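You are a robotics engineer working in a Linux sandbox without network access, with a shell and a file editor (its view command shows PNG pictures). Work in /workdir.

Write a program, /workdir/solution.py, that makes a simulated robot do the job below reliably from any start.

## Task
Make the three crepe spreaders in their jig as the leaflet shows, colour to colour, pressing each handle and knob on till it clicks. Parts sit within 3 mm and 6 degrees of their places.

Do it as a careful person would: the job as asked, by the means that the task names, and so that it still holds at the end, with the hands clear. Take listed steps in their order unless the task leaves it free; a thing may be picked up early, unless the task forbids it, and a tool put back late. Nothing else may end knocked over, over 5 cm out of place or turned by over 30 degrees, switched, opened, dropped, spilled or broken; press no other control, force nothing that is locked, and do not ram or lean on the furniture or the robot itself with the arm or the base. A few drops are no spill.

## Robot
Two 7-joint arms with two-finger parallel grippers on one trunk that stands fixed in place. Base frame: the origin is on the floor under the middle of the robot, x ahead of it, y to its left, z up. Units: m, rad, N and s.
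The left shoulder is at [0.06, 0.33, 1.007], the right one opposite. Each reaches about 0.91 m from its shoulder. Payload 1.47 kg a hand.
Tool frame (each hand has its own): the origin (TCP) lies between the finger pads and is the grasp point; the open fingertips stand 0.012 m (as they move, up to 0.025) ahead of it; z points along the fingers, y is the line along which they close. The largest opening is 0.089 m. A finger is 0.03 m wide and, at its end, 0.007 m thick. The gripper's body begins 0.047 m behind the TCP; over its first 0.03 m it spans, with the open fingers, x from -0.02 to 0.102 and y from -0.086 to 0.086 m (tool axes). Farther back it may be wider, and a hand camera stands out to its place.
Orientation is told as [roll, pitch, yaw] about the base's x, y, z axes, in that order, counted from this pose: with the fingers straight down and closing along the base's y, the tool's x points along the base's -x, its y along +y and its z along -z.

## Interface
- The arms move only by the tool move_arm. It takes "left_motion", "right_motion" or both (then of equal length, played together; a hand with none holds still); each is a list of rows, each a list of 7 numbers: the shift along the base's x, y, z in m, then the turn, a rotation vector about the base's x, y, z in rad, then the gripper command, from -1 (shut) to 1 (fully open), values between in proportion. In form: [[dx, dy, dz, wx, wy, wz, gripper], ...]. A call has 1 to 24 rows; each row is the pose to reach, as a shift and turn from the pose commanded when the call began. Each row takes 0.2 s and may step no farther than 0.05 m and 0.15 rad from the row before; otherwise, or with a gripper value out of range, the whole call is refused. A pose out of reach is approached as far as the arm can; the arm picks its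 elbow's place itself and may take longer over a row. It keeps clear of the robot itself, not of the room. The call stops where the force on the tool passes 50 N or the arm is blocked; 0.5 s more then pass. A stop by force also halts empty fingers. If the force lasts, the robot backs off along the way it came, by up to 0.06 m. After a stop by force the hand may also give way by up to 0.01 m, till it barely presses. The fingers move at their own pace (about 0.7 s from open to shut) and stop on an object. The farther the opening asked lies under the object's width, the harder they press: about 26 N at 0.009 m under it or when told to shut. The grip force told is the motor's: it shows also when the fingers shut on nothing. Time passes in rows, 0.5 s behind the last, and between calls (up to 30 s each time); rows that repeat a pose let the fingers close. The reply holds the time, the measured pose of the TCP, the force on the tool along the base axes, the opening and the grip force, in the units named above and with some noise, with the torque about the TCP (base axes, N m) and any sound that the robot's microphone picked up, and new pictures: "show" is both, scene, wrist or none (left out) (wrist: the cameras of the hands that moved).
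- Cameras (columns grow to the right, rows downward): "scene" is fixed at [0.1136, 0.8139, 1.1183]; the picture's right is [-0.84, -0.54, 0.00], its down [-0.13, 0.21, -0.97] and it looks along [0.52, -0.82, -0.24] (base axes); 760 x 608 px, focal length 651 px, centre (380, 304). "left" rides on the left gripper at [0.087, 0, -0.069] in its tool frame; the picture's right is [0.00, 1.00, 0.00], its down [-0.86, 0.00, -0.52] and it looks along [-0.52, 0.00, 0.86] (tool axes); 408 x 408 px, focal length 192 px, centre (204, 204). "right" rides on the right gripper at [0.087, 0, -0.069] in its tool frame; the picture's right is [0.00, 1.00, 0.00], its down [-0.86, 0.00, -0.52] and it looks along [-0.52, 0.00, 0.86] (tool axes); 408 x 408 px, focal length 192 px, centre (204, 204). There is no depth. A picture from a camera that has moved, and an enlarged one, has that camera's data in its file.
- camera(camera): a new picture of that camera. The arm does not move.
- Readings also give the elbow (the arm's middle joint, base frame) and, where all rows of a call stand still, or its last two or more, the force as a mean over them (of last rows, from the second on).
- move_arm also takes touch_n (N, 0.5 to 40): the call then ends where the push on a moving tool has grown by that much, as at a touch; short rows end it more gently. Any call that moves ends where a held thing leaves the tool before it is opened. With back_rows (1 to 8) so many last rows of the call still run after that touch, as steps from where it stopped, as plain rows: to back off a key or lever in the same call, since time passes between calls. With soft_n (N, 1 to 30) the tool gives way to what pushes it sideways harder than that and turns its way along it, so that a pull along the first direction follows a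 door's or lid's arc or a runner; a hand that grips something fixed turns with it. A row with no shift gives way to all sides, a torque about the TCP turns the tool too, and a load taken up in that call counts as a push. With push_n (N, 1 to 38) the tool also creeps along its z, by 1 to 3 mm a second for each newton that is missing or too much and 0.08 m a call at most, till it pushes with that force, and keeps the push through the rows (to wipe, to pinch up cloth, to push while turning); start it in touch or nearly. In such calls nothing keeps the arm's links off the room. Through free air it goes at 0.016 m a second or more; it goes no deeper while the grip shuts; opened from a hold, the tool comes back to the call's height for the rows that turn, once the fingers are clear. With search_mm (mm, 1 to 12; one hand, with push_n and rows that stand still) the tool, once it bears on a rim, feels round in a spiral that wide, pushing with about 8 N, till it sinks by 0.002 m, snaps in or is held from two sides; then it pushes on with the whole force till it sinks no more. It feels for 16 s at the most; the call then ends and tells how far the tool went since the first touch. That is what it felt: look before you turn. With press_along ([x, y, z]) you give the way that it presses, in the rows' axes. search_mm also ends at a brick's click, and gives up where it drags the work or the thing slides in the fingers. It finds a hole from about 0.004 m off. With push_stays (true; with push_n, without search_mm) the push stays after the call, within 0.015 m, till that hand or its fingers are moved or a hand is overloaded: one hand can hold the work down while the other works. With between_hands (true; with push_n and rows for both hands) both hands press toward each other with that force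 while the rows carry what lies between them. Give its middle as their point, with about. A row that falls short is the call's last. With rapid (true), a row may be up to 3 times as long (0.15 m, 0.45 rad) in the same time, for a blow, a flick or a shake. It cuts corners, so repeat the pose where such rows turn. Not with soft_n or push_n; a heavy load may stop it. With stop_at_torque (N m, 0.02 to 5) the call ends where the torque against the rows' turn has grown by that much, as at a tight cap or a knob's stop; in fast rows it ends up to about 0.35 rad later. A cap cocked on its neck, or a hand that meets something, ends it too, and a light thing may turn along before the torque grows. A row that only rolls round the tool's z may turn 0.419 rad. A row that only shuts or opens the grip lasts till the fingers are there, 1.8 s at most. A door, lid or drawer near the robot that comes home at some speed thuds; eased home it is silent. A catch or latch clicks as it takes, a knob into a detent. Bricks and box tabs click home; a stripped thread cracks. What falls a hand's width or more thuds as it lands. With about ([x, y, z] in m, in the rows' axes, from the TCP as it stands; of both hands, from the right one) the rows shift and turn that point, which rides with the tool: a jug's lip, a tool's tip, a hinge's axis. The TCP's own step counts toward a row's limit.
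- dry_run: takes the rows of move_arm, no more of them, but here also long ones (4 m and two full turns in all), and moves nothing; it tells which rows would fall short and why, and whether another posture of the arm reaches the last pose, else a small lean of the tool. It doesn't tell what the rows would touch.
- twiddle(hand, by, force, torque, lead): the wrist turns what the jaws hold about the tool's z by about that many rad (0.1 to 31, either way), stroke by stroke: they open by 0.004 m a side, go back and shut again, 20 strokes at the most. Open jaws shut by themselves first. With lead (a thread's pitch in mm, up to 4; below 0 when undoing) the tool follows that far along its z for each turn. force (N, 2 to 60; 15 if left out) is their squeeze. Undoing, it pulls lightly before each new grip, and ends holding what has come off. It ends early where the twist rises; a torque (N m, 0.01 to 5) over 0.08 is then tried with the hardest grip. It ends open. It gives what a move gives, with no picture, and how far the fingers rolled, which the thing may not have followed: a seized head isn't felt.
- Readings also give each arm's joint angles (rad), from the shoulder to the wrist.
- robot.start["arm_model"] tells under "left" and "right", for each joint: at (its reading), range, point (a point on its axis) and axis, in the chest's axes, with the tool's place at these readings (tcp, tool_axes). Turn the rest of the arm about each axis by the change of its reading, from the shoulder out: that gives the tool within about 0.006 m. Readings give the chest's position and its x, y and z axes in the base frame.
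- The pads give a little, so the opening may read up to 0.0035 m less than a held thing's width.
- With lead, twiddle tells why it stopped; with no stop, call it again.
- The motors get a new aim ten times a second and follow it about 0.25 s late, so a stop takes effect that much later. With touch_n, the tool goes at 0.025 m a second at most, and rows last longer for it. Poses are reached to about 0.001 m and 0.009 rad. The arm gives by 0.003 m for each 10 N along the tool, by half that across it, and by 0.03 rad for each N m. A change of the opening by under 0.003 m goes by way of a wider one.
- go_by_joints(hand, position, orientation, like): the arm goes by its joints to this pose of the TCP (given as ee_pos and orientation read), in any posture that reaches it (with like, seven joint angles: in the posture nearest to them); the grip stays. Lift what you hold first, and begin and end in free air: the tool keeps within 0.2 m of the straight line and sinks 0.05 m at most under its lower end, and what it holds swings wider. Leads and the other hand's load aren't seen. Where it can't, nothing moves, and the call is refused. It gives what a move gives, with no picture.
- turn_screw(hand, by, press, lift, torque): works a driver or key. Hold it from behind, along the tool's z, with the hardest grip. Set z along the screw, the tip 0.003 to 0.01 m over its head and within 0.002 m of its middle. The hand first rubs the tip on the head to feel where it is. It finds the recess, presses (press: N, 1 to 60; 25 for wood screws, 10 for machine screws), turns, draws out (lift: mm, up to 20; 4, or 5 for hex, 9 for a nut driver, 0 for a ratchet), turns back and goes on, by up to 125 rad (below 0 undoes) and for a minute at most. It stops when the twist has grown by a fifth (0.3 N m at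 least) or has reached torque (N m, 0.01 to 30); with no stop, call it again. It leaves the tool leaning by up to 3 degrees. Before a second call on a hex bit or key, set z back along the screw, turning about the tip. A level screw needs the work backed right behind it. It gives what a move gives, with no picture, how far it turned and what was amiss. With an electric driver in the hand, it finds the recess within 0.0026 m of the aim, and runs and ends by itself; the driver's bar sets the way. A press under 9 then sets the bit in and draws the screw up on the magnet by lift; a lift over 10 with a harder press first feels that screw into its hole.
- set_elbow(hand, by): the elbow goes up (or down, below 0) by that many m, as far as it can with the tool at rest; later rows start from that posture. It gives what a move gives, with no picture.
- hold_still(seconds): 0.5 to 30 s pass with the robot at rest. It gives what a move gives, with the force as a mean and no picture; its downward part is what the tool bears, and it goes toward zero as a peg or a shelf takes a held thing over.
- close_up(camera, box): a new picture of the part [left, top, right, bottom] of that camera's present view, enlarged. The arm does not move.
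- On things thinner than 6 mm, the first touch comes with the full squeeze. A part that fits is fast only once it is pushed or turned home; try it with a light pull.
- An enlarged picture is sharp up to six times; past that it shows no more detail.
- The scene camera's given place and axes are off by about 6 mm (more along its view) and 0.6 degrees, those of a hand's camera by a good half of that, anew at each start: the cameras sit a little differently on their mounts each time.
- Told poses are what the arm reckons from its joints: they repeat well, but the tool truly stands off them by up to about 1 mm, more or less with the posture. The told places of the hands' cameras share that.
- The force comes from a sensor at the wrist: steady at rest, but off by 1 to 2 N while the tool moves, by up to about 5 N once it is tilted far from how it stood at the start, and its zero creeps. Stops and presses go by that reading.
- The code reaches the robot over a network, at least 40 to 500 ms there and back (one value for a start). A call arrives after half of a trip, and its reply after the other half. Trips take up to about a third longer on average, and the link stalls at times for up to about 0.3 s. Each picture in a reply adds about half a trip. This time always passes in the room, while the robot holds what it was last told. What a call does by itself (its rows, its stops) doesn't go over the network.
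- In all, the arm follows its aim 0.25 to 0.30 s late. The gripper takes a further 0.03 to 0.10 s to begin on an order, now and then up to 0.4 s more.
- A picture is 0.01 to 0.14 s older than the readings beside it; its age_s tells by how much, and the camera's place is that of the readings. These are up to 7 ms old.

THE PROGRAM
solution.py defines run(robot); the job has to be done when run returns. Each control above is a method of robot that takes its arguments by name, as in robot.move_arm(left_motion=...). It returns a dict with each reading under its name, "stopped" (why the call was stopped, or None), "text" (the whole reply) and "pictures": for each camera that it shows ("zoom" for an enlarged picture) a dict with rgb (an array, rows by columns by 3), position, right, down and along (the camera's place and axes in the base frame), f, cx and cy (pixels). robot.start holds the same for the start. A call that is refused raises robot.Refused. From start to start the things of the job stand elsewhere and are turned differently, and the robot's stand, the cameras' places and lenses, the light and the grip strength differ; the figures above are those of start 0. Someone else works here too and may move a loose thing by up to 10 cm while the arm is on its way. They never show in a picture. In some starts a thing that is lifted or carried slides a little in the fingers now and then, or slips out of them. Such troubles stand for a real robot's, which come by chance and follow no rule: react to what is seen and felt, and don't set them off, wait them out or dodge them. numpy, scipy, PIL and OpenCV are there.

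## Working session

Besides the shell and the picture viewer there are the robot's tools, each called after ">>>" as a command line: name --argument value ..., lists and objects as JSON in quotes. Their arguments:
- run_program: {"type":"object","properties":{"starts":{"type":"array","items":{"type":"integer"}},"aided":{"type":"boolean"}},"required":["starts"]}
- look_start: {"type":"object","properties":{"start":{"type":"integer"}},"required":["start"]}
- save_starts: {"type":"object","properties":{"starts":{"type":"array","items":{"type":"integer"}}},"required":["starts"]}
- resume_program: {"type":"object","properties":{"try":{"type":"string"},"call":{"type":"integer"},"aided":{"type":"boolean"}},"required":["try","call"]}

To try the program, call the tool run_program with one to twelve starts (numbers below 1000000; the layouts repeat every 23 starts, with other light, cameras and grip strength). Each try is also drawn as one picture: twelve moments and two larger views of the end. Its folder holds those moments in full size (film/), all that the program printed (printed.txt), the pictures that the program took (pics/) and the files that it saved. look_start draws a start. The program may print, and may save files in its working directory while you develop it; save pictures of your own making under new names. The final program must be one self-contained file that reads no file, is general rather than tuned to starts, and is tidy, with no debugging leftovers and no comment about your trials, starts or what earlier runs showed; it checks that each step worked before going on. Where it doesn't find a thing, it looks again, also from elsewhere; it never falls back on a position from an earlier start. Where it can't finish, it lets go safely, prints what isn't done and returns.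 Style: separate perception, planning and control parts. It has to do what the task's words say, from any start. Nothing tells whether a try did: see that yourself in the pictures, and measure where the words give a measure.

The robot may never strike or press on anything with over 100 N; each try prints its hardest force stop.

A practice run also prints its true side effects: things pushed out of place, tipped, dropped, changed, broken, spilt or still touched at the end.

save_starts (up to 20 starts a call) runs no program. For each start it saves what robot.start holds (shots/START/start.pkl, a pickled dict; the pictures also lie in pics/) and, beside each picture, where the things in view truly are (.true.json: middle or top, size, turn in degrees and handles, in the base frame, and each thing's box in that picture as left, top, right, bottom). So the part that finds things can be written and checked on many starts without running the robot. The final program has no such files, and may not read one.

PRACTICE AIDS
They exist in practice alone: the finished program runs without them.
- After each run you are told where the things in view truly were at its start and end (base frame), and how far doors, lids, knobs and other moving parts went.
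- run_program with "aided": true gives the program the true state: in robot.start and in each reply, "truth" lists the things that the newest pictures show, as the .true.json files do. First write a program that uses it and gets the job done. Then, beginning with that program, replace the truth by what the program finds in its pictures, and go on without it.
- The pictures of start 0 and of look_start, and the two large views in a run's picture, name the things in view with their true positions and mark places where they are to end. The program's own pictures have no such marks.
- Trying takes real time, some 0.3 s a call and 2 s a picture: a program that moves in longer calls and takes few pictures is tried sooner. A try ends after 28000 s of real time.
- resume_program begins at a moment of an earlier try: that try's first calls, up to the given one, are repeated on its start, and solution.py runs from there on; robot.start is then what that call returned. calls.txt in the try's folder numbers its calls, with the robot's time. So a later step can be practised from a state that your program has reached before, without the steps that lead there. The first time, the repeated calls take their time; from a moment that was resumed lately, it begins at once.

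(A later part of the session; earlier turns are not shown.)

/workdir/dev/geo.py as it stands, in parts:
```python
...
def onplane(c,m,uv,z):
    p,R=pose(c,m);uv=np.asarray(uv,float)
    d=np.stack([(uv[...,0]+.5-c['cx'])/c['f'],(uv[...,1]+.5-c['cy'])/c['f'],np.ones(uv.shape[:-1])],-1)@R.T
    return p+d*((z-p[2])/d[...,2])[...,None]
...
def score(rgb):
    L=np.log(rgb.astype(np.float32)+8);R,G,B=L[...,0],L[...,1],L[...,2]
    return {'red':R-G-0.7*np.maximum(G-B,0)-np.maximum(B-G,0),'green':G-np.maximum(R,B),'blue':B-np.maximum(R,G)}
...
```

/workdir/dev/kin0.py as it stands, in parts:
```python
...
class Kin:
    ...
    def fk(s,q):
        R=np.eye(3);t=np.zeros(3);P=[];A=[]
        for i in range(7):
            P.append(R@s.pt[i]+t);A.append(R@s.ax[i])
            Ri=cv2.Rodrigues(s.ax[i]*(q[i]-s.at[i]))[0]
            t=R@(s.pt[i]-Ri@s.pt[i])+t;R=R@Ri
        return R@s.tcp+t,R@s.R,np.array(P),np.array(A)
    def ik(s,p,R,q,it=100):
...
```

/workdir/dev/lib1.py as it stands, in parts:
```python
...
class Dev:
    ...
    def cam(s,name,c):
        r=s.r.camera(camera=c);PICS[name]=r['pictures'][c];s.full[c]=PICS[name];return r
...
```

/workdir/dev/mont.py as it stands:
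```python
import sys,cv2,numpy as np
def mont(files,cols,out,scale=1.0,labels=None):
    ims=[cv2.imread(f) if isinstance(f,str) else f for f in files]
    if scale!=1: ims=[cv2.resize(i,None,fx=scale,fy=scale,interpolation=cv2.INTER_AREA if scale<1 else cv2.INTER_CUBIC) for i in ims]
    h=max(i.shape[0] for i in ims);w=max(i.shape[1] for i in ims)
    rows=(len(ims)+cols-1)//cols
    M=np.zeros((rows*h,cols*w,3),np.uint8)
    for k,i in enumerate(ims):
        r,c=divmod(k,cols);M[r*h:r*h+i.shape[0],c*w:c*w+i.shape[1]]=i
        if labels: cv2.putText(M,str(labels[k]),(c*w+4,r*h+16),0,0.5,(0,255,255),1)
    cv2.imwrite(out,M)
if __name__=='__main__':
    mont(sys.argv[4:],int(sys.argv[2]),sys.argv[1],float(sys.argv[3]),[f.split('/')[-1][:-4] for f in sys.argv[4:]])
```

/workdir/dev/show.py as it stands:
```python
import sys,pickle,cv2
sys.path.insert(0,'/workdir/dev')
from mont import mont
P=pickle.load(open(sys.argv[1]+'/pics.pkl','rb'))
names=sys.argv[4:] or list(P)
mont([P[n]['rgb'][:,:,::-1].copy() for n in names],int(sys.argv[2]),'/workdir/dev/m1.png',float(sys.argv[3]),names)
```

>>> run_program --starts '[0]' --aided true

```text
start 0: the program ran to its end; ended at 185 s after 156 calls; force stops 0; side effects: none; picture: runs/006_start0/film.png
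truly, at the start (base frame, m): short spreader bar middle [0.768, 0.23, 0.75], turned -173.0 degrees; medium spreader bar middle [0.446, 0.106, 0.75], turned -25.0 degrees; long spreader bar middle [0.665, 0.173, 0.75], turned -39.0 degrees; short spreader handle middle [0.616, -0.428, 0.821], turned -98.0 degrees; red handle knob middle [0.52, -0.382, 0.755], turned 130.0 degrees; medium spreader handle middle [0.631, -0.329, 0.831], turned -98.0 degrees; green handle knob middle [0.658, -0.505, 0.755], turned -175.0 degrees; long spreader handle middle [0.624, -0.378, 0.841], turned -98.0 degrees; blue handle knob middle [0.448, -0.226, 0.755], turned 148.0 degrees
truly, at the end (base frame, m): short spreader bar middle [0.764, 0.228, 0.75], turned -171.0 degrees; medium spreader bar middle [0.639, -0.074, 0.762], turned -90.0 degrees; long spreader bar middle [0.64, -0.159, 0.762], turned -90.0 degrees; short spreader handle middle [0.639, 0.012, 0.823], turned -73.0 degrees; red handle knob middle [0.52, -0.382, 0.755], turned 130.0 degrees; medium spreader handle middle [0.604, -0.105, 0.759], turned -93.0 degrees; green handle knob middle [0.658, -0.505, 0.755], turned -175.0 degrees; long spreader handle middle [0.64, -0.159, 0.851], turned -74.0 degrees; blue handle knob middle [0.448, -0.226, 0.755], turned 148.0 degrees; handle stand middle [0.624, -0.378, 0.751], turned -98.0 degrees
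0.6337 -0.1613  0.8539] dp=[-0.1769 -0.5915 -0.705 ] dR=[ 0.0011 -0.0018 -0.0035] F=[-0.3, -0.3, 0.0] T=[-0.1, 0.07, -0.03] w=0.0165 g=25.7 q=[0.59, 0.801, -0.354, 2.313, -0.03, -1.241, 0.264] stop=None []
[press] t=170.3 p=[ 0.6336 -0.1612  0.853 ] dp=[-0.2769 -0.4915  0.395 ] dR=[ 0.0016 -0.0016 -0.0026] F=[-0.2, 0.2, 0.3] T=[-0.12, 0.12, -0.08] w=0.0165 g=25.8 q=[0.59, 0.805, -0.353, 2.311, -0.03, -1.243, 0.264] stop=None []
[press] t=171.6 p=[ 0.6336 -0.1615  0.8509] dp=[-0.2769 -0.7915  0.295 ] dR=[ 0.0016 -0.0016 -0.0026] F=[0.1, 0.1, 0.1] T=[-0.09, 0.11, -0.04] w=0.0165 g=25.7 q=[0.588, 0.812, -0.351, 2.309, -0.028, -1.246, 0.264] stop=None []
[press] t=172.8 p=[ 0.6337 -0.1615  0.849 ] dp=[-0.1769 -0.7915  0.395 ] dR=[ 0.0016 -0.0016 -0.0026] F=[-0.4, 0.2, 0.1] T=[-0.09, 0.08, -0.06] w=0.0165 g=26.1 q=[0.586, 0.819, -0.349, 2.306, -0.026, -1.25, 0.265] stop=None []
[press] t=174.1 p=[ 0.634  -0.1615  0.8477] dp=[ 0.1231 -0.7915  1.095 ] dR=[ 0.0019 -0.0026 -0.0026] F=[-0.3, -0.1, 2.5] T=[-0.08, 0.03, -0.04] w=0.0165 g=25.8 q=[0.586, 0.824, -0.349, 2.302, -0.024, -1.253, 0.265] stop=None []
[press] t=175.3 p=[ 0.6339 -0.1616  0.8469] dp=[ 0.0231 -0.8915  2.295 ] dR=[ 0.0014 -0.0027 -0.0035] F=[-1.3, 0.0, 4.6] T=[-0.14, 0.12, -0.1] w=0.0165 g=25.7 q=[0.585, 0.827, -0.347, 2.3, -0.024, -1.255, 0.265] stop=None ['heard: snap']
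[press] t=176.6 p=[ 0.6338 -0.1615  0.8469] dp=[-0.0769 -0.7915  4.295 ] dR=[ 0.0015 -0.0048 -0.0034] F=[-2.5, -1.5, 8.9] T=[-0.19, 0.26, -0.05] w=0.0165 g=26.1 q=[0.586, 0.829, -0.347, 2.299, -0.019, -1.257, 0.264] stop=None []
[press] t=177.9 p=[ 0.6339 -0.1615  0.8469] dp=[ 0.0231 -0.7915  6.295 ] dR=[ 0.0023 -0.0076 -0.0054] F=[-2.6, -1.3, 10.6] T=[-0.17, 0.23, -0.06] w=0.0165 g=25.7 q=[0.585, 0.831, -0.347, 2.299, -0.019, -1.258, 0.264] stop=None []
[press] t=179.1 p=[ 0.634  -0.1615  0.8468] dp=[ 0.1231 -0.7915  8.195 ] dR=[ 0.0032 -0.0105 -0.0054] F=[-3.4, -1.6, 13.4] T=[-0.15, 0.21, -0.03] w=0.0165 g=26.0 q=[0.585, 0.834, -0.346, 2.295, -0.017, -1.264, 0.264] stop=None []
[press] t=180.4 p=[ 0.6342 -0.1614  0.8466] dp=[ 0.3231 -0.6915  9.995 ] dR=[ 0.0047 -0.0153 -0.0044] F=[-4.3, -1.7, 16.4] T=[-0.14, 0.11, -0.03] w=0.0165 g=25.8 q=[0.583, 0.841, -0.344, 2.292, -0.014, -1.272, 0.264] stop=None []
[open] t=182.5 p=[ 0.6341 -0.1615  0.8467] dp=[ 0.2231 -0.7915 10.095 ] dR=[ 0.0058 -0.0171 -0.0025] F=[-1.1, -0.3, -0.1] T=[-0.05, -0.01, -0.03] w=0.0399 g=0.0 q=[0.583, 0.84, -0.342, 2.293, -0.014, -1.274, 0.262] stop=None []
```

```bash
cd /workdir; sed 's/ q=\[[^]]*\]//; s/dR=\[[^]]*\]//; s/stop=None//' runs/006_start0/printed.txt | cut -c1-220 | head -75
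```

```text
joints [ 0.1139 -0.551   0.2609  2.6208 -0.0697  0.5877  0.4185] [0.098, -0.553, 0.276, 2.62, -0.056, 0.59, 0.405] 7.7
joints [-0.0833 -0.847  -0.1508  2.7154  0.0147  0.679  -0.226 ] [-0.077, -0.848, -0.157, 2.714, 0.012, 0.681, -0.225] 11.7
[over] t=15.6 p=[0.4462 0.1064 0.8495] dp=[ 0.1 -0.1 -0.5]  F=[1.9, -0.2, 0.8] T=[-0.01, 0.26, 0.13] w=0.0399 g=0.0  []
[over2] t=18.2 p=[0.4457 0.1066 0.7993] dp=[-0.4  0.1 -0.7]  F=[1.9, 0.0, 0.7] T=[-0.02, 0.26, 0.13] w=0.0399 g=0.0  []
[down] t=20.0 p=[0.4459 0.1065 0.7724] dp=[-0.2  0.  -0.6]  F=[2.0, -0.2, 0.5] T=[0.0, 0.26, 0.14] w=0.0399 g=0.0  []
[shut] t=21.4 p=[0.446  0.1065 0.773 ] dp=[-0.1  0.   0. ]  F=[1.8, -0.1, 0.7] T=[-0.02, 0.24, 0.11] w=0.0221 g=25.8  []
[up] t=22.5 p=[0.4457 0.1066 0.8198] dp=[-0.4  0.1 -0.2]  F=[1.6, 0.1, 0.2] T=[-0.04, 0.22, 0.1] w=0.0221 g=26.1  []
[at jig] t=25.1 p=[ 0.6396 -0.0746  0.8194] dp=[ 0.2 -0.6 -0.6]  F=[0.3, 0.8, -1.6] T=[-0.15, -0.06, -0.07] w=0.0221 g=25.6  []
STOP stopped in row 7 (left hand): the force on the tool changed by as much as was asked; the commanded pose now lies on the row's line, as far along as the tool got
[placed] t=28.6 p=[ 0.6404 -0.0743  0.7876] dp=[0. 0. 0.]  F=[1.5, 1.2, -0.4] T=[-0.16, -0.12, -0.07] w=0.0221 g=25.5 stop=stopped in row 7 (left hand): the force on the tool changed by as much as was asked; the commande
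[open] t=29.9 p=[ 0.6389 -0.074   0.7875] dp=[-1.5  0.3 -0.1]  F=[0.9, 1.0, -1.1] T=[-0.16, 0.03, -0.08] w=0.0396 g=0.1  []
[over] t=34.2 p=[0.6639 0.1729 0.8493] dp=[-1.6 -0.2 -0.7]  F=[1.8, 0.1, 0.1] T=[-0.03, 0.23, 0.08] w=0.0396 g=0.0  []
[over2] t=37.0 p=[0.664  0.1725 0.7994] dp=[-1.5 -0.6 -0.6]  F=[1.8, 0.1, 0.2] T=[-0.03, 0.22, 0.09] w=0.0396 g=0.0  []
[down] t=38.7 p=[0.6646 0.1732 0.7735] dp=[-0.9  0.1  0.5]  F=[1.8, 0.1, 0.4] T=[-0.03, 0.24, 0.08] w=0.0396 g=0.0  []
[shut] t=40.0 p=[0.6646 0.1733 0.7724] dp=[-0.9  0.2 -0.6]  F=[1.6, 0.5, 0.3] T=[-0.09, 0.24, 0.07] w=0.0221 g=26.2  []
[up] t=41.0 p=[0.6642 0.1736 0.8193] dp=[-1.3  0.5 -0.7]  F=[1.8, 0.2, -0.5] T=[-0.01, 0.24, 0.09] w=0.0221 g=25.9  []
[at jig] t=43.8 p=[ 0.6381 -0.1586  0.8192] dp=[-1.3  0.4 -0.8]  F=[0.8, 1.1, -1.7] T=[-0.18, 0.02, -0.1] w=0.0221 g=25.9  []
[placed] t=46.8 p=[ 0.6392 -0.1592  0.7841] dp=[-0.2 -0.2  4.1]  F=[0.1, 2.2, 4.6] T=[-0.11, -0.14, -0.09] w=0.0221 g=26.7  []
[open] t=48.5 p=[ 0.6392 -0.1592  0.784 ] dp=[-0.2 -0.2  4. ]  F=[0.9, 1.0, -1.2] T=[-0.17, 0.03, -0.09] w=0.0396 g=0.0  []
[over] t=54.8 p=[0.7477 0.23   0.8507] dp=[-0.9 -0.9  0.7]  F=[-0.7, 0.9, -1.2] T=[-0.23, -0.11, 0.05] w=0.0396 g=0.1  []
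[over2] t=58.4 p=[0.7675 0.2312 0.8002] dp=[-1.1  0.3  0.2]  F=[-1.0, 0.8, -1.1] T=[-0.2, -0.14, 0.07] w=0.0396 g=0.0  []
[down] t=60.2 p=[0.7677 0.2311 0.7727] dp=[-0.9  0.2 -0.3]  F=[-0.8, 1.1, -1.2] T=[-0.24, -0.12, 0.07] w=0.0396 g=0.0  []
[shut] t=61.5 p=[0.7677 0.2312 0.7726] dp=[-0.9  0.3 -0.4]  F=[-0.6, 0.7, -1.1] T=[-0.23, -0.08, 0.05] w=0.0221 g=25.5  []
[up] t=62.5 p=[0.7469 0.2305 0.8197] dp=[-1.7 -0.4 -0.3]  F=[-0.4, 0.9, -1.5] T=[-0.24, -0.14, 0.07] w=0.0 g=6.5  []
STOP stopped in row 2 (left hand): the held thing left the tool; the commanded pose is now the measured one
[at jig] t=63.5 p=[0.747  0.2308 0.8193] dp=[0. 0. 0.]  F=[0.0, 0.8, -1.3] T=[-0.22, -0.02, -0.02] w=0.0 g=21.0 stop=stopped in row 2 (left hand): the held thing left the tool; the commanded pose is now the measured one 
[placed] t=67.7 p=[0.6399 0.011  0.7806] dp=[0.5 0.  0.6]  F=[-0.9, 1.0, -0.3] T=[-0.21, -0.1, 0.05] w=0.0 g=20.9  []
[open] t=69.2 p=[0.6396 0.0109 0.7804] dp=[ 0.2 -0.1  0.4]  F=[-0.2, 1.1, -0.3] T=[-0.21, -0.09, 0.05] w=0.0399 g=0.0  []
[pre] t=76.6 p=[ 0.5602 -0.4209  0.8362] dp=[-0.5644 -0.6839 -0.405 ]  F=[-0.4, 0.2, -0.2] T=[-0.06, 0.0, -0.06] w=0.0403 g=0.0  []
[shut] t=80.1 p=[ 0.6099 -0.4276  0.8365] dp=[-0.3752 -0.4067 -0.105 ]  F=[-0.3, 0.4, 0.0] T=[-0.07, 0.0, -0.08] w=0.0125 g=25.9  []
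[lift] t=82.1 p=[ 0.6099 -0.427   0.8864] dp=[-0.3752  0.1933 -0.205 ]  F=[-0.2, 0.9, -0.3] T=[-0.09, -0.01, -0.15] w=0.0125 g=25.9  []
[over] t=89.1 p=[0.6332 0.009  0.8644] dp=[-0.6769 -0.2915 -0.205 ]  F=[-0.8, 0.4, -0.1] T=[-0.09, 0.02, -0.11] w=0.0125 g=26.1  []
[press] t=90.8 p=[0.6329 0.009  0.8624] dp=[-0.9769 -0.2915 -0.205 ]  F=[0.0, 0.1, -0.3] T=[-0.07, 0.02, -0.03] w=0.0125 g=26.4  []
[press] t=92.1 p=[0.6332 0.009  0.8606] dp=[-0.6769 -0.2915 -0.005 ]  F=[-0.4, -0.1, 0.0] T=[-0.07, 0.06, -0.03] w=0.0125 g=26.0  []
[press] t=93.3 p=[0.6331 0.0089 0.8584] dp=[-0.7769 -0.3915 -0.205 ]  F=[-0.4, 0.3, 0.0] T=[-0.09, 0.06, -0.09] w=0.0125 g=25.6  []
[press] t=94.6 p=[0.6331 0.009  0.8565] dp=[-0.7769 -0.2915 -0.105 ]  F=[-0.4, 0.0, 0.2] T=[-0.09, 0.08, -0.04] w=0.0125 g=26.0  []
[press] t=95.9 p=[0.6332 0.0089 0.8545] dp=[-0.6769 -0.3915 -0.105 ]  F=[-0.4, 0.1, -0.4] T=[-0.06, -0.01, -0.05] w=0.0125 g=26.0  []
[press] t=97.1 p=[0.6331 0.0091 0.8525] dp=[-0.7769 -0.1915 -0.105 ]  F=[-0.2, 0.1, -0.1] T=[-0.07, 0.04, -0.04] w=0.0125 g=26.0  []
[press] t=98.4 p=[0.6333 0.009  0.8505] dp=[-0.5769 -0.2915 -0.105 ]  F=[-0.4, 0.1, -0.2] T=[-0.06, 0.03, -0.05] w=0.0125 g=25.8  []
[press] t=99.6 p=[0.6332 0.0091 0.8483] dp=[-0.6769 -0.1915 -0.305 ]  F=[-0.4, 0.2, -0.3] T=[-0.07, 0.02, -0.07] w=0.0125 g=26.1  []
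[press] t=100.9 p=[0.6331 0.0091 0.8464] dp=[-0.7769 -0.1915 -0.205 ]  F=[-0.3, 0.3, 0.1] T=[-0.09, 0.07, -0.07] w=0.0125 g=25.9  []
[press] t=102.2 p=[0.633  0.0091 0.8446] dp=[-0.8769 -0.1915 -0.005 ]  F=[-0.2, 0.5, -0.3] T=[-0.08, 0.02, -0.1] w=0.0125 g=26.5  []
[press] t=103.4 p=[0.6332 0.0091 0.8424] dp=[-0.6769 -0.1915 -0.205 ]  F=[-0.4, 0.5, -0.2] T=[-0.08, 0.03, -0.11] w=0.0125 g=26.2  []
[press] t=104.7 p=[0.6332 0.009  0.8405] dp=[-0.6769 -0.2915 -0.105 ]  F=[-0.5, 0.0, 0.2] T=[-0.09, 0.07, -0.05] w=0.0125 g=25.9  []
[press] t=105.9 p=[0.6331 0.009  0.8388] dp=[-0.7769 -0.2915  0.195 ]  F=[-0.2, -0.2, 1.1] T=[-0.09, 0.09, -0.01] w=0.0125 g=25.8  []
[press] t=107.2 p=[0.6332 0.009  0.8387] dp=[-0.6769 -0.2915  2.095 ]  F=[-1.1, -0.4, 3.6] T=[-0.12, 0.13, -0.06] w=0.0125 g=26.2  []
[open] t=108.5 p=[0.6331 0.0091 0.8368] dp=[-0.7769 -0.1915  0.195 ]  F=[-0.3, 0.4, 0.2] T=[-0.1, 0.06, -0.1] w=0.0399 g=0.1  []
[pre] t=114.0 p=[ 0.5753 -0.3218  0.8367] dp=[-0.4644 -0.5839  0.095 ]  F=[0.1, 0.2, 0.3] T=[-0.06, 0.09, -0.05] w=0.0399 g=0.1  []
[shut] t=117.5 p=[ 0.6246 -0.3286  0.8369] dp=[-0.6752 -0.4067  0.295 ]  F=[-0.4, 0.3, 0.2] T=[-0.06, 0.02, -0.06] w=0.0145 g=25.4  []
[lift] t=119.5 p=[ 0.6249 -0.328   0.8858] dp=[-0.3752  0.1933 -0.805 ]  F=[-0.1, 0.2, 0.1] T=[-0.06, 0.07, -0.06] w=0.0145 g=26.0  []
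[over] t=125.6 p=[ 0.6384 -0.0753  0.8749] dp=[ 4.5231  0.4085 10.295 ]  F=[5.9, 1.6, 11.3] T=[-0.17, 0.19, -0.07] w=0.0139 g=25.3  []
[press] t=127.3 p=[ 0.6395 -0.0752  0.8739] dp=[ 5.6231  0.5085 11.295 ]  F=[6.9, 1.3, 12.6] T=[-0.21, 0.22, -0.02] w=0.0139 g=25.9  []
[press] t=128.6 p=[ 0.6369 -0.076   0.8659] dp=[ 3.0231 -0.2915  5.295 ]  F=[3.4, 0.2, 7.1] T=[-0.25, 0.3, 0.05] w=0.0139 g=26.3  []
[press] t=129.8 p=[ 0.6374 -0.0756  0.8648] dp=[3.5231 0.1085 6.195 ]  F=[3.7, 0.3, 7.6] T=[-0.26, 0.28, 0.05] w=0.0139 g=25.8  []
[press] t=131.1 p=[ 0.6373 -0.0755  0.8635] dp=[3.4231 0.2085 6.895 ]  F=[4.5, 0.8, 8.3] T=[-0.25, 0.24, 0.02] w=0.0139 g=26.1  []
[press] t=132.5 p=[ 0.638  -0.0756  0.8621] dp=[4.1231 0.1085 7.495 ]  F=[5.7, 1.2, 9.2] T=[-0.24, 0.3, 0.03] w=0.0139 g=26.1  []
[press] t=133.7 p=[ 0.6385 -0.0754  0.861 ] dp=[4.6231 0.3085 8.395 ]  F=[5.9, 1.5, 9.1] T=[-0.19, 0.21, -0.01] w=0.0139 g=25.8  []
[press] t=135.0 p=[ 0.6393 -0.0757  0.8588] dp=[5.4231 0.0085 8.195 ]  F=[6.6, 1.5, 9.7] T=[-0.22, 0.23, 0.02] w=0.0139 g=25.8  []
[press] t=136.2 p=[ 0.6371 -0.0755  0.8545] dp=[3.2231 0.2085 5.895 ]  F=[4.7, 1.3, 7.1] T=[-0.16, 0.25, -0.01] w=0.0139 g=25.9  []
[press] t=137.5 p=[ 0.6347 -0.0761  0.8483] dp=[ 0.8231 -0.3915  1.695 ]  F=[1.1, -0.6, 2.5] T=[-0.15, 0.19, 0.09] w=0.0139 g=25.4  []
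[press] t=138.8 p=[ 0.6348 -0.0759  0.8472] dp=[ 0.9231 -0.1915  2.595 ]  F=[1.9, 0.3, 4.1] T=[-0.18, 0.23, 0.0] w=0.0139 g=25.6  []
[press] t=140.0 p=[ 0.6354 -0.0763  0.8449] dp=[ 1.5231 -0.5915  2.295 ]  F=[2.2, 0.8, 4.0] T=[-0.13, 0.24, -0.04] w=0.0139 g=25.7  []
[press] t=141.3 p=[ 0.6333 -0.0761  0.8403] dp=[-0.5769 -0.3915 -0.305 ]  F=[-0.6, 0.0, 1.0] T=[-0.11, 0.17, -0.05] w=0.0139 g=25.4  []
[press] t=142.5 p=[ 0.6334 -0.0759  0.8383] dp=[-0.4769 -0.1915 -0.305 ]  F=[-0.7, 0.1, 1.0] T=[-0.11, 0.17, -0.07] w=0.0139 g=26.8  []
[press] t=143.8 p=[ 0.633  -0.0759  0.837 ] dp=[-0.8769 -0.1915  0.395 ]  F=[-1.1, 0.0, 1.2] T=[-0.11, 0.19, -0.06] w=0.0139 g=26.1  []
[open] t=145.4 p=[ 0.6333 -0.0759  0.8365] dp=[-0.5769 -0.1915 -0.105 ]  F=[-0.1, -0.1, 0.0] T=[-0.06, 0.04, -0.02] w=0.0396 g=0.0  []
[pre] t=150.9 p=[ 0.5687 -0.3706  0.8357] dp=[-0.0644 -0.3839 -0.905 ]  F=[-0.2, 0.1, -0.2] T=[-0.06, 0.01, -0.05] w=0.0396 g=0.1  []
[shut] t=154.2 p=[ 0.6179 -0.3774  0.8367] dp=[-0.3752 -0.2067  0.095 ]  F=[-0.3, 0.0, 0.1] T=[-0.06, 0.03, -0.04] w=0.0165 g=25.2  []
[lift] t=156.2 p=[ 0.6176 -0.3774  0.887 ] dp=[-0.6752 -0.2067  0.395 ]  F=[-0.2, 0.3, -0.2] T=[-0.07, 0.03, -0.07] w=0.0165 g=26.1  []
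[over] t=162.3 p=[ 0.6338 -0.1612  0.8647] dp=[-0.0769 -0.4915  0.095 ]  F=[-0.5, 0.2, -0.1] T=[-0.08, 0.05, -0.08] w=0.0165 g=25.7  []
[press] t=164.0 p=[ 0.6336 -0.1613  0.8623] dp=[-0.2769 -0.5915 -0.305 ]  F=[-0.3, -0.2, -0.1] T=[-0.07, 0.05, -0.01] w=0.0165 g=26.1  []
[press] t=165.3 p=[ 0.6335 -0.1613  0.8601] dp=[-0.3769 -0.5915 -0.505 ]  F=[0.2, 0.1, -0.1] T=[-0.09, 0.08, -0.04] w=0.0165 g=25.8  []
[press] t=166.5 p=[ 0.6337 -0.1612  0.8582] dp=[-0.1769 -0.4915 -0.405 ]  F=[-0.3, 0.2, 0.0] T=[-0.09, 0.08, -0.06] w=0.0165 g=25.6  []
[press] t=167.8 p=[ 0.6337 -0.1614  0.8562] dp=[-0.1769 -0.6915 -0.405 ]  F=[-0.1, -0.3, 0.1] T=[-0.08, 0.03, -0.03] w=0.0165 g=25.9  []
[press] t=169.1 p=[ 0.6337 -0.1613  0.8539] dp=[-0.1769 -0.5915 -0.705 ]  F=[-0.3, -0.3, 0.0] T=[-0.1, 0.07, -0.03] w=0.0165 g=25.7  []
```

View /workdir/runs/006_start0/film.png

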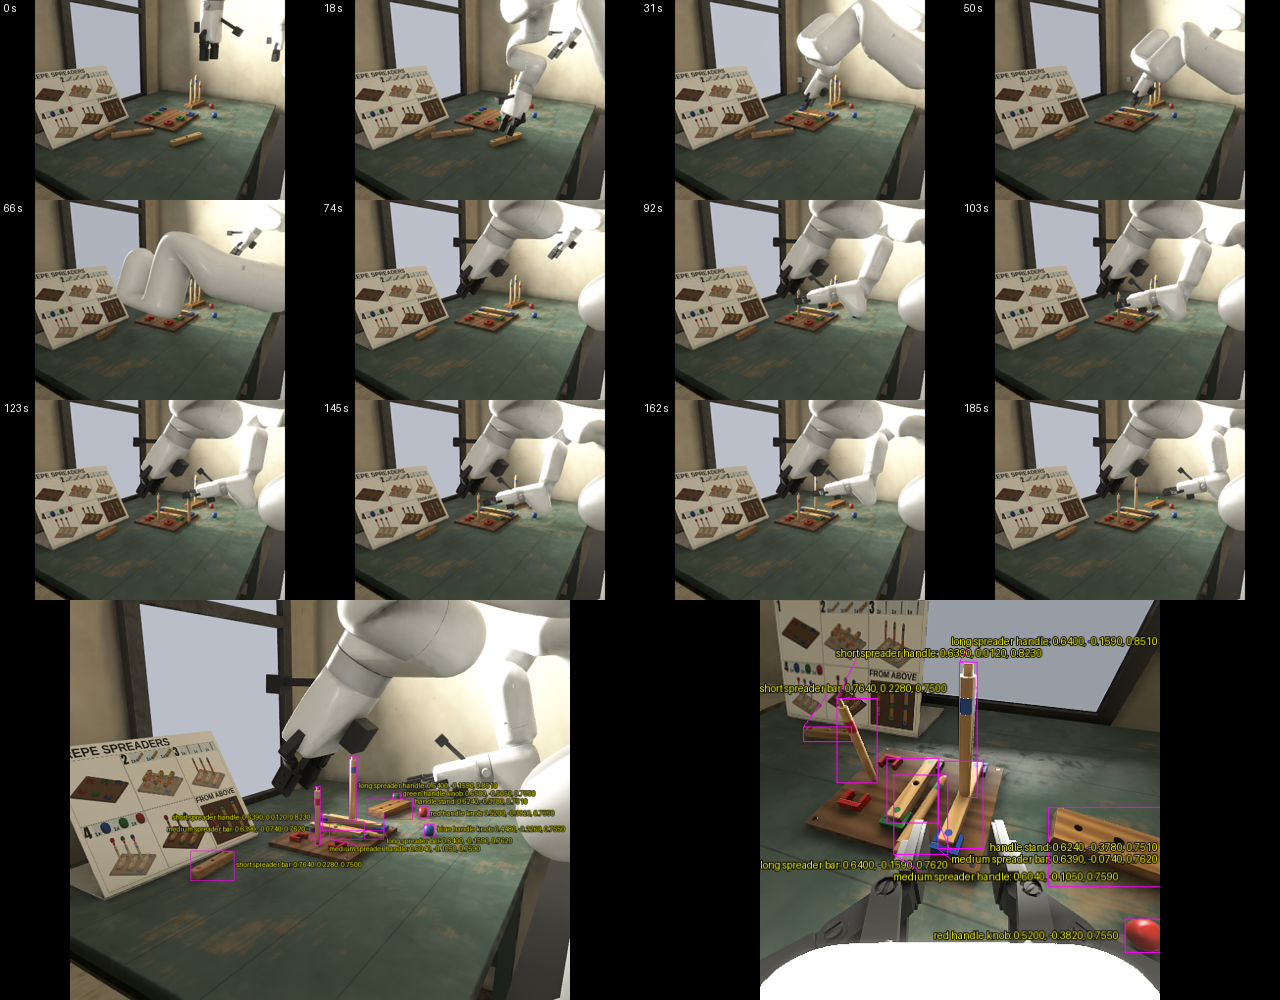

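```bash
cd /workdir; python3 dev/show.py runs/006_start0 5 1 in_green pre_green post_green pre_blue in_red hpre_green hg_green hl_green ho_green hoz_green hg_blue hl_blue hlz_blue ho_blue hoz_blue; cp dev/m1.png dev/m2.png;  python3 dev/show.py runs/006_start0 4 0.6 hls_red hls_green hls_blue hos_red hos_green hos_blue hds_green hds_blue
```

```text
(no output)
```

View /workdir/dev/m2.png

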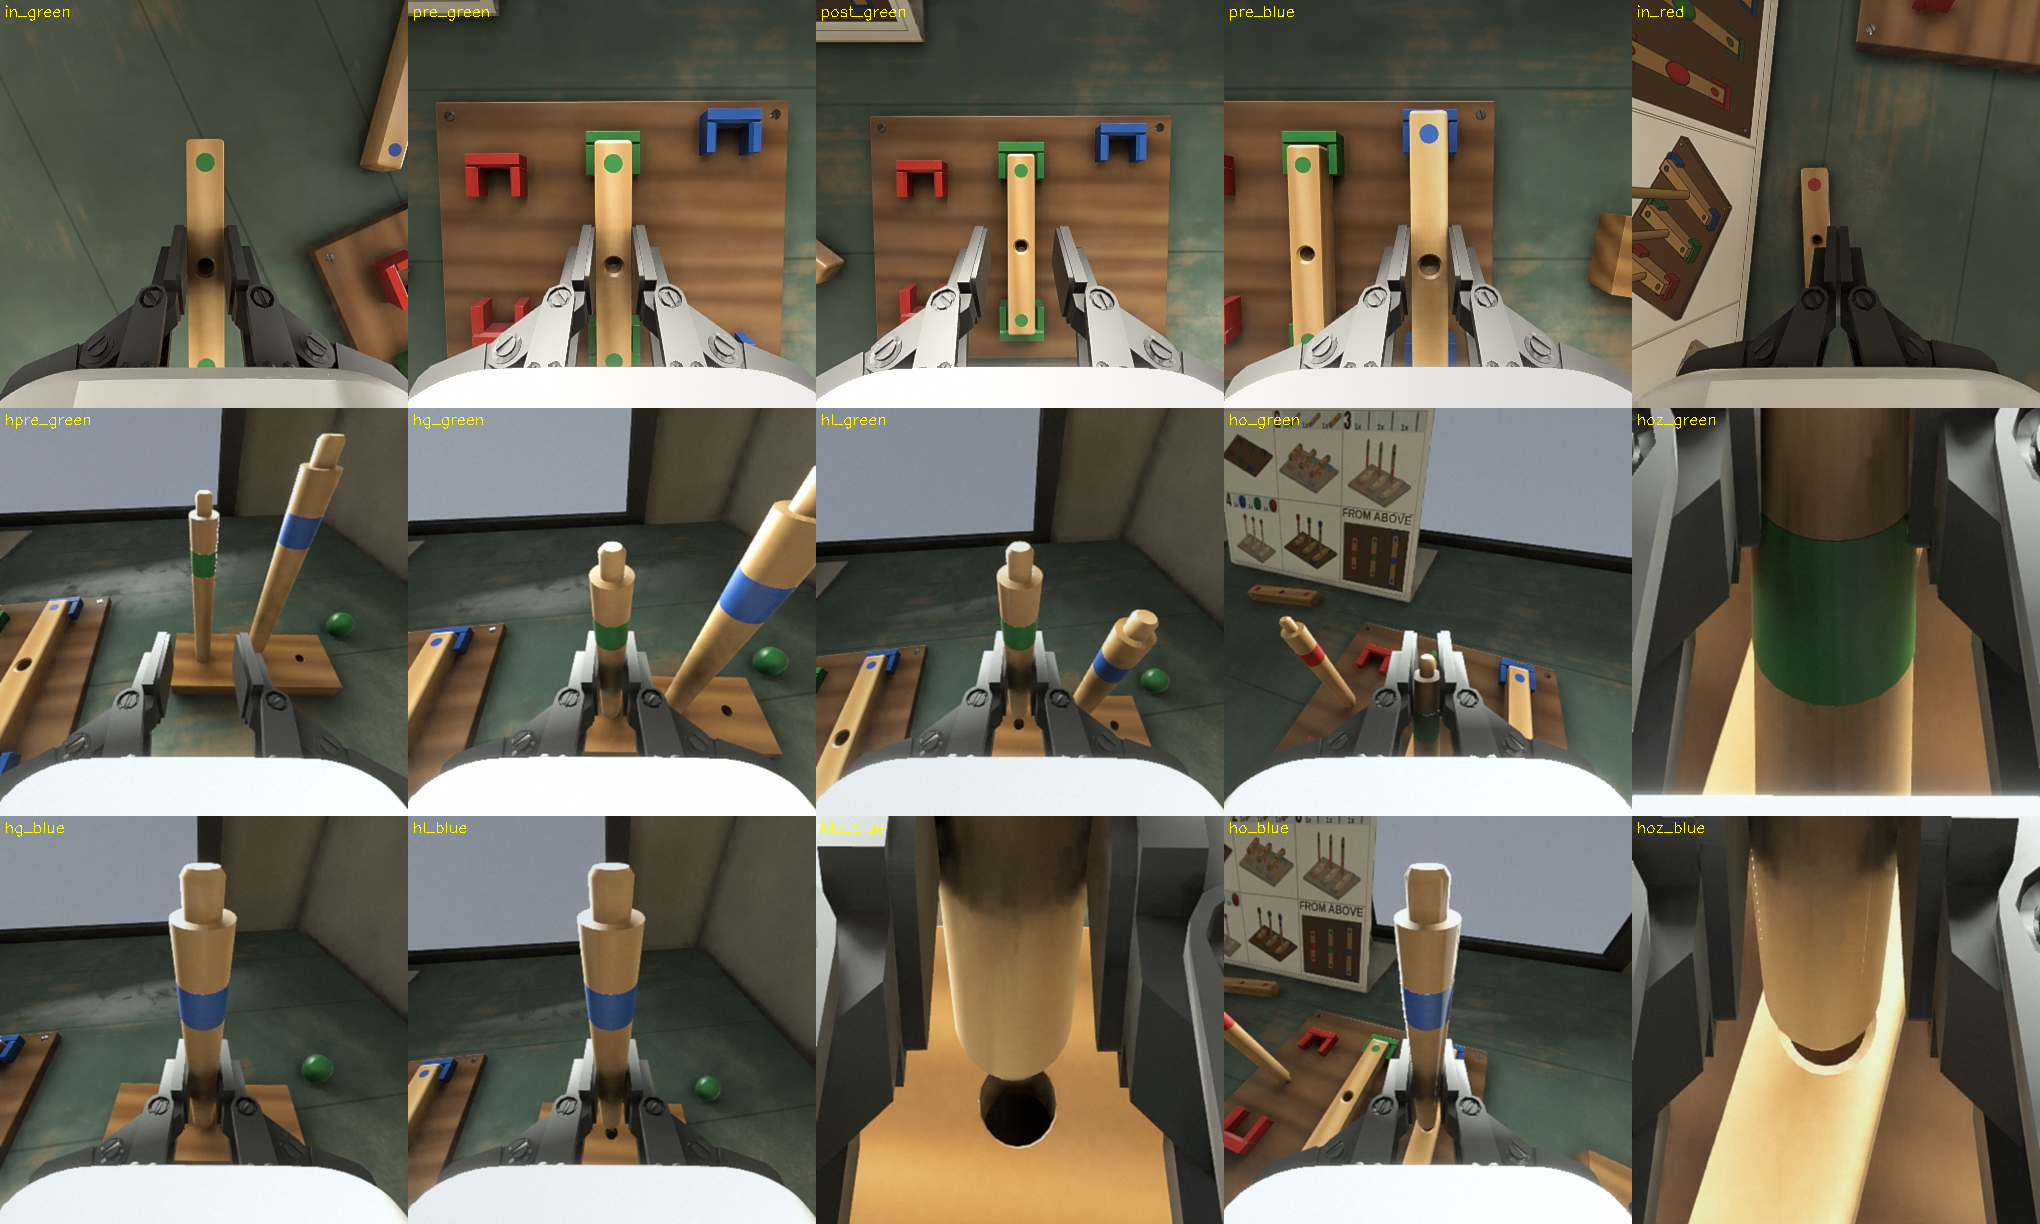

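View /workdir/dev/m1.png

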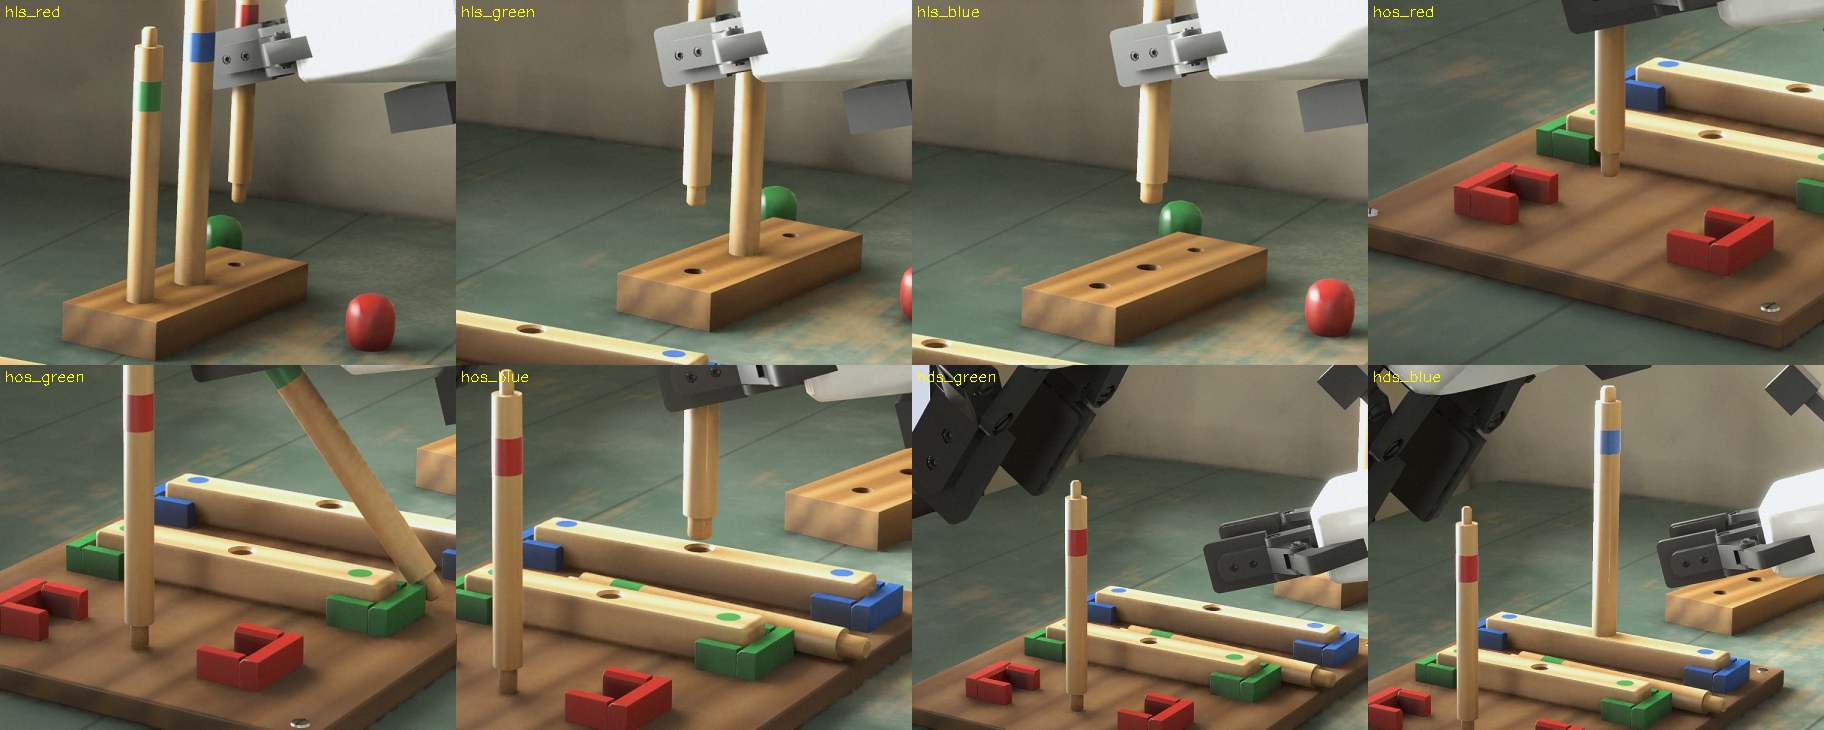

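```bash
cd /workdir; ls -l --time-style=full-iso runs/006_start0/ | head; cat dev/lib0.py dev/kin0.py > dev/t.py; cat >> dev/t.py <<'E'
import re
st=pickle.load(open('shots/0/start.pkl','rb'))
np.set_printoptions(precision=2,suppress=True,linewidth=200)
for run in('005','006'):
  prev=None
  for l in open(f'runs/{run}_start0/printed.txt'):
    m=re.match(r'\[(.*?)\] t=(\S+) p=\[(.*?)\].* q=\[(.*?)\]',l)
    if not m: continue
    q=np.array(eval(m[4]));p=np.array(m[3].split(),float)
    side=min(('left','right'),key=lambda s:np.linalg.norm(Kin(st,s).fk(q)[0]-p));k=Kin(st,side)
    if prev and prev[0]==side:
        p0,Ra,_,_=k.fk(prev[1]);p1,Rb,P1,_=k.fk(q)
        if np.linalg.norm(p1-p0)>.04 or np.linalg.norm(Ra-Rb)>.3:
            w=Rot.from_matrix(Rb@Ra.T).as_rotvec();qq=prev[1]
            for s in np.linspace(0,1,30):
                qq=k.ik(p0+(p1-p0)*s,Rot.from_rotvec(w*s).as_matrix()@Ra,qq)
                if qq is None: break
            print(side,m[1],q,qq,'elb',P1[3],None if qq is None else (k.fk(qq)[2][[3,4]]-P1[[3,4]]).ravel())
    prev=(side,q)
E
python3 dev/t.py
```

```text
total 29448
-rw-r--r-- 1 agent agent     3050 1970-01-01 00:00:00.000000000 +0000 calls.txt
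drwxr-xr-x 2 agent agent     4096 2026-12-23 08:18:11.538578269 +0000 film
-rw-r--r-- 1 agent agent  1249509 1970-01-01 00:00:00.000000000 +0000 film.png
drwxr-xr-x 2 agent agent     4096 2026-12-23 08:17:51.438434661 +0000 pics
-rw-r--r-- 1 agent agent 28859149 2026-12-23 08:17:52.498579124 +0000 pics.pkl
-rw-r--r-- 1 agent agent    18848 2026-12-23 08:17:48.426627985 +0000 printed.txt
-rw-r--r-- 1 agent agent     7023 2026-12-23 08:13:03.265049699 +0000 solution.py
left g [-0.25  0.26  0.34  1.78 -0.09  1.11 -0.89] [-0.26  0.26  0.35  1.78 -0.1   1.11 -0.88] elb [0.18 0.34 1.28] [ 0.  0. -0.  0.  0.  0.]
left gb [-0.7  -0.36  1.39  2.78 -0.31  0.01  1.06] [-0.7  -0.35  1.37  2.78 -0.41  0.02  1.13] elb [0.02 0.23 1.28] [0. 0. 0. 0. 0. 0.]
left bb [-2.45 -0.41  2.71  2.22 -0.22  0.03  0.55] [-2.46 -0.4   2.72  2.22 -0.25  0.03  0.58] elb [0.2  0.24 1.26] [0. 0. 0. 0. 0. 0.]
right jig [-1.06  0.47  1.23  2.37 -1.07  0.14  0.45] [-1.06  0.48  1.24  2.37 -1.08  0.15  0.45] elb [ 0.18 -0.44  1.26] [ 0. -0. -0.  0. -0.  0.]
right jig [-0.37  0.39  1.01  2.3  -2.21  0.55  2.2 ] [-0.41  0.41  1.05  2.3  -2.21  0.57  2.17] elb [ 0.2  -0.34  1.27] [ 0.   -0.01 -0.   -0.   -0.   -0.  ]
right jig [-0.34  0.52  1.02  1.93 -0.89  0.97  1.62] [-0.36  0.54  1.04  1.93 -0.91  0.99  1.63] elb [ 0.23 -0.34  1.25] [ 0. -0. -0.  0. -0.  0.]
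right h [-0.63  0.8   0.58  2.63  0.02 -1.48 -0.42] None elb [ 0.27 -0.45  1.18] None
left over2 [-0.14  0.49  0.92  2.16 -0.98  1.14  2.55] [-0.15  0.5   0.94  2.16 -0.99  1.15  2.55] elb [0.23 0.31 1.25] [ 0.  0. -0.  0.  0.  0.]
left up [-0.16  0.44  0.96  2.15 -0.93  1.16  2.5 ] [-0.18  0.45  0.97  2.15 -0.94  1.17  2.51] elb [0.22 0.31 1.26] [ 0.  0. -0.  0.  0.  0.]
left at jig [ 0.06  0.98  0.89  1.47 -1.38  0.94  1.43] [ 0.07  0.98  0.88  1.47 -1.37  0.93  1.43] elb [0.32 0.27 1.14] [-0. -0.  0. -0. -0. -0.]
left over [-0.23  0.73  0.81  1.65 -1.15  1.14  1.93] [-0.22  0.73  0.81  1.65 -1.15  1.14  1.93] elb [0.29 0.34 1.2 ] [-0. -0.  0. -0. -0. -0.]
left over2 [-0.18  0.81  0.74  1.65 -1.21  1.08  2.  ] [-0.19  0.81  0.76  1.65 -1.22  1.09  2.  ] elb [0.3  0.34 1.18] [ 0.  0. -0.  0.  0.  0.]
left up [-0.2   0.77  0.76  1.65 -1.18  1.1   1.97] [-0.21  0.78  0.78  1.65 -1.19  1.11  1.97] elb [0.29 0.34 1.19] [ 0.  0. -0.  0.  0.  0.]
left at jig [ 0.34  1.14  0.84  1.1  -1.32  1.05  1.36] [ 0.34  1.14  0.86  1.1  -1.34  1.06  1.36] elb [0.31 0.2  1.1 ] [ 0.  0. -0.  0.  0.  0.]
left over [-0.63  1.35  1.37  1.14 -0.86  1.22 -1.07] [-0.63  1.36  1.37  1.14 -0.86  1.22 -1.07] elb [0.32 0.46 1.06] [ 0.  0. -0.  0.  0. -0.]
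left over2 [-0.54  1.45  1.33  0.98 -0.89  1.2  -1.14] [-0.54  1.45  1.32  0.98 -0.88  1.2  -1.14] elb [0.34 0.44 1.03] [-0. -0.  0. -0. -0.  0.]
left up [-0.64  1.41  1.37  1.16 -0.91  1.19 -1.07] [-0.64  1.4   1.35  1.16 -0.89  1.17 -1.08] elb [0.32 0.46 1.04] [-0. -0.  0. -0. -0.  0.]
left placed [-0.49  1.36  1.27  1.57 -1.09  0.83 -0.55] [-0.49  1.37  1.27  1.57 -1.09  0.83 -0.55] elb [0.34 0.42 1.05] [-0.  0. -0. -0.  0. -0.]
right shut [ 0.28  0.89 -0.52  2.41 -0.04 -1.38  0.41] [ 0.29  0.89 -0.53  2.41 -0.03 -1.38  0.41] elb [ 0.31 -0.28  1.16] [ 0.  0. -0. -0. -0.  0.]
right lift [ 0.34  0.71 -0.59  2.49 -0.1  -1.28  0.39] [ 0.33  0.71 -0.58  2.49 -0.1  -1.28  0.38] elb [ 0.28 -0.28  1.2 ] [-0. -0.  0.  0.  0. -0.]
right over [ 0.87  0.85 -0.21  2.04  0.44 -0.99  0.03] [ 0.94  0.86 -0.29  2.05  0.44 -0.98  0.09] elb [ 0.23 -0.14  1.16] [-0.01  0.01 -0.    0.   -0.    0.  ]
right pre [ 0.55  0.82 -0.39  2.56  0.3  -1.39  0.34] [ 0.54  0.82 -0.39  2.55  0.3  -1.39  0.34] elb [ 0.28 -0.22  1.17] [ 0. -0.  0. -0.  0. -0.]
right shut [ 0.5   0.85 -0.41  2.4   0.26 -1.27  0.33] [ 0.51  0.85 -0.42  2.4   0.26 -1.27  0.33] elb [ 0.29 -0.23  1.16] [-0.  0. -0. -0. -0.  0.]
right lift [ 0.54  0.67 -0.45  2.48  0.23 -1.18  0.26] [ 0.54  0.67 -0.46  2.48  0.23 -1.18  0.27] elb [ 0.26 -0.24  1.21] [-0.  0. -0. -0. -0.  0.]
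right over [ 0.75  0.77 -0.29  2.22  0.2  -1.1   0.17] [ 0.76  0.77 -0.3   2.22  0.2  -1.1   0.17] elb [ 0.25 -0.18  1.18] [-0.  0. -0.  0. -0.  0.]
right pre [ 0.41  0.85 -0.44  2.57  0.13 -1.46  0.37] [ 0.41  0.85 -0.45  2.57  0.13 -1.46  0.37] elb [ 0.3  -0.25  1.17] [-0.  0. -0. -0. -0.  0.]
right shut [ 0.4   0.87 -0.47  2.42  0.1  -1.33  0.38] [ 0.38  0.86 -0.46  2.42  0.1  -1.33  0.37] elb [ 0.3  -0.25  1.16] [ 0. -0.  0.  0.  0. -0.]
right lift [ 0.43  0.68 -0.52  2.5   0.06 -1.24  0.33] [ 0.44  0.68 -0.52  2.5   0.06 -1.24  0.34] elb [ 0.27 -0.26  1.21] [-0.  0. -0. -0. -0.  0.]
right over [ 0.6   0.77 -0.36  2.33 -0.04 -1.22  0.26] [ 0.61  0.77 -0.37  2.33 -0.04 -1.22  0.27] elb [ 0.27 -0.21  1.18] [-0.  0. -0.  0. -0.  0.]
```

```bash
cd /workdir/dev; df -h /workdir | tail -1; cat > c1.py <<'E'
from geo import *
import json
np.set_printoptions(precision=2)
m=np.zeros(6)
for s in range(26):
    st=pickle.load(open(f'../shots/{s}/start.pkl','rb'))
    for cam in('left','right'):
        c=st['pictures'][cam];T=json.load(open(f'../shots/{s}/pics/000_{cam}.true.json'))['things']
        v,u=np.mgrid[0:230,0:408];W=onplane(c,m,np.stack([u,v],-1),.74)
        mk=(W[...,0]>.28)&(W[...,0]<.5)&(np.abs(W[...,1])<.55)
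        im=cv2.GaussianBlur(c['rgb'],(0,0),.7);S=score(im)
        L=np.log(im[:230][mk]+8.);md=np.median(L-L[:,1:2],0)
        o=f"{s} {cam[0]} tab {np.median(im[:230][mk],0)} {md[[0,2]]} g99 {np.percentile(S['green'][:230][mk],99.5):.2f} b99 {np.percentile(S['blue'][:230][mk],99):.2f} body {im[400,180:230].mean(0).round()} |"
        for t in T:
            b=t['box']
            if ('knob' in t['name'] or 'bar' in t['name']) and b[3]<240 and b[0]>2 and b[2]<405:
                col={'short':'red','medium':'green','long':'blue'}.get(t['name'].split()[0],t['name'].split()[0])
                x=np.sort(S[col][b[1]:b[3],b[0]:b[2]].ravel());o+=f" {col[0]}{t['name'].split()[-1][0]} {x[-12]:.2f}"
        if s<15: print(o)
E
python3 c1.py
```

```text
/dev/vda        252G  1.6G   80G   2% /Traceback (most recent call last):
  File "/workdir/dev/c1.py", line 15, in <module>
    b=t['box']
      ~^^^^^^^
KeyError: 'box'
```

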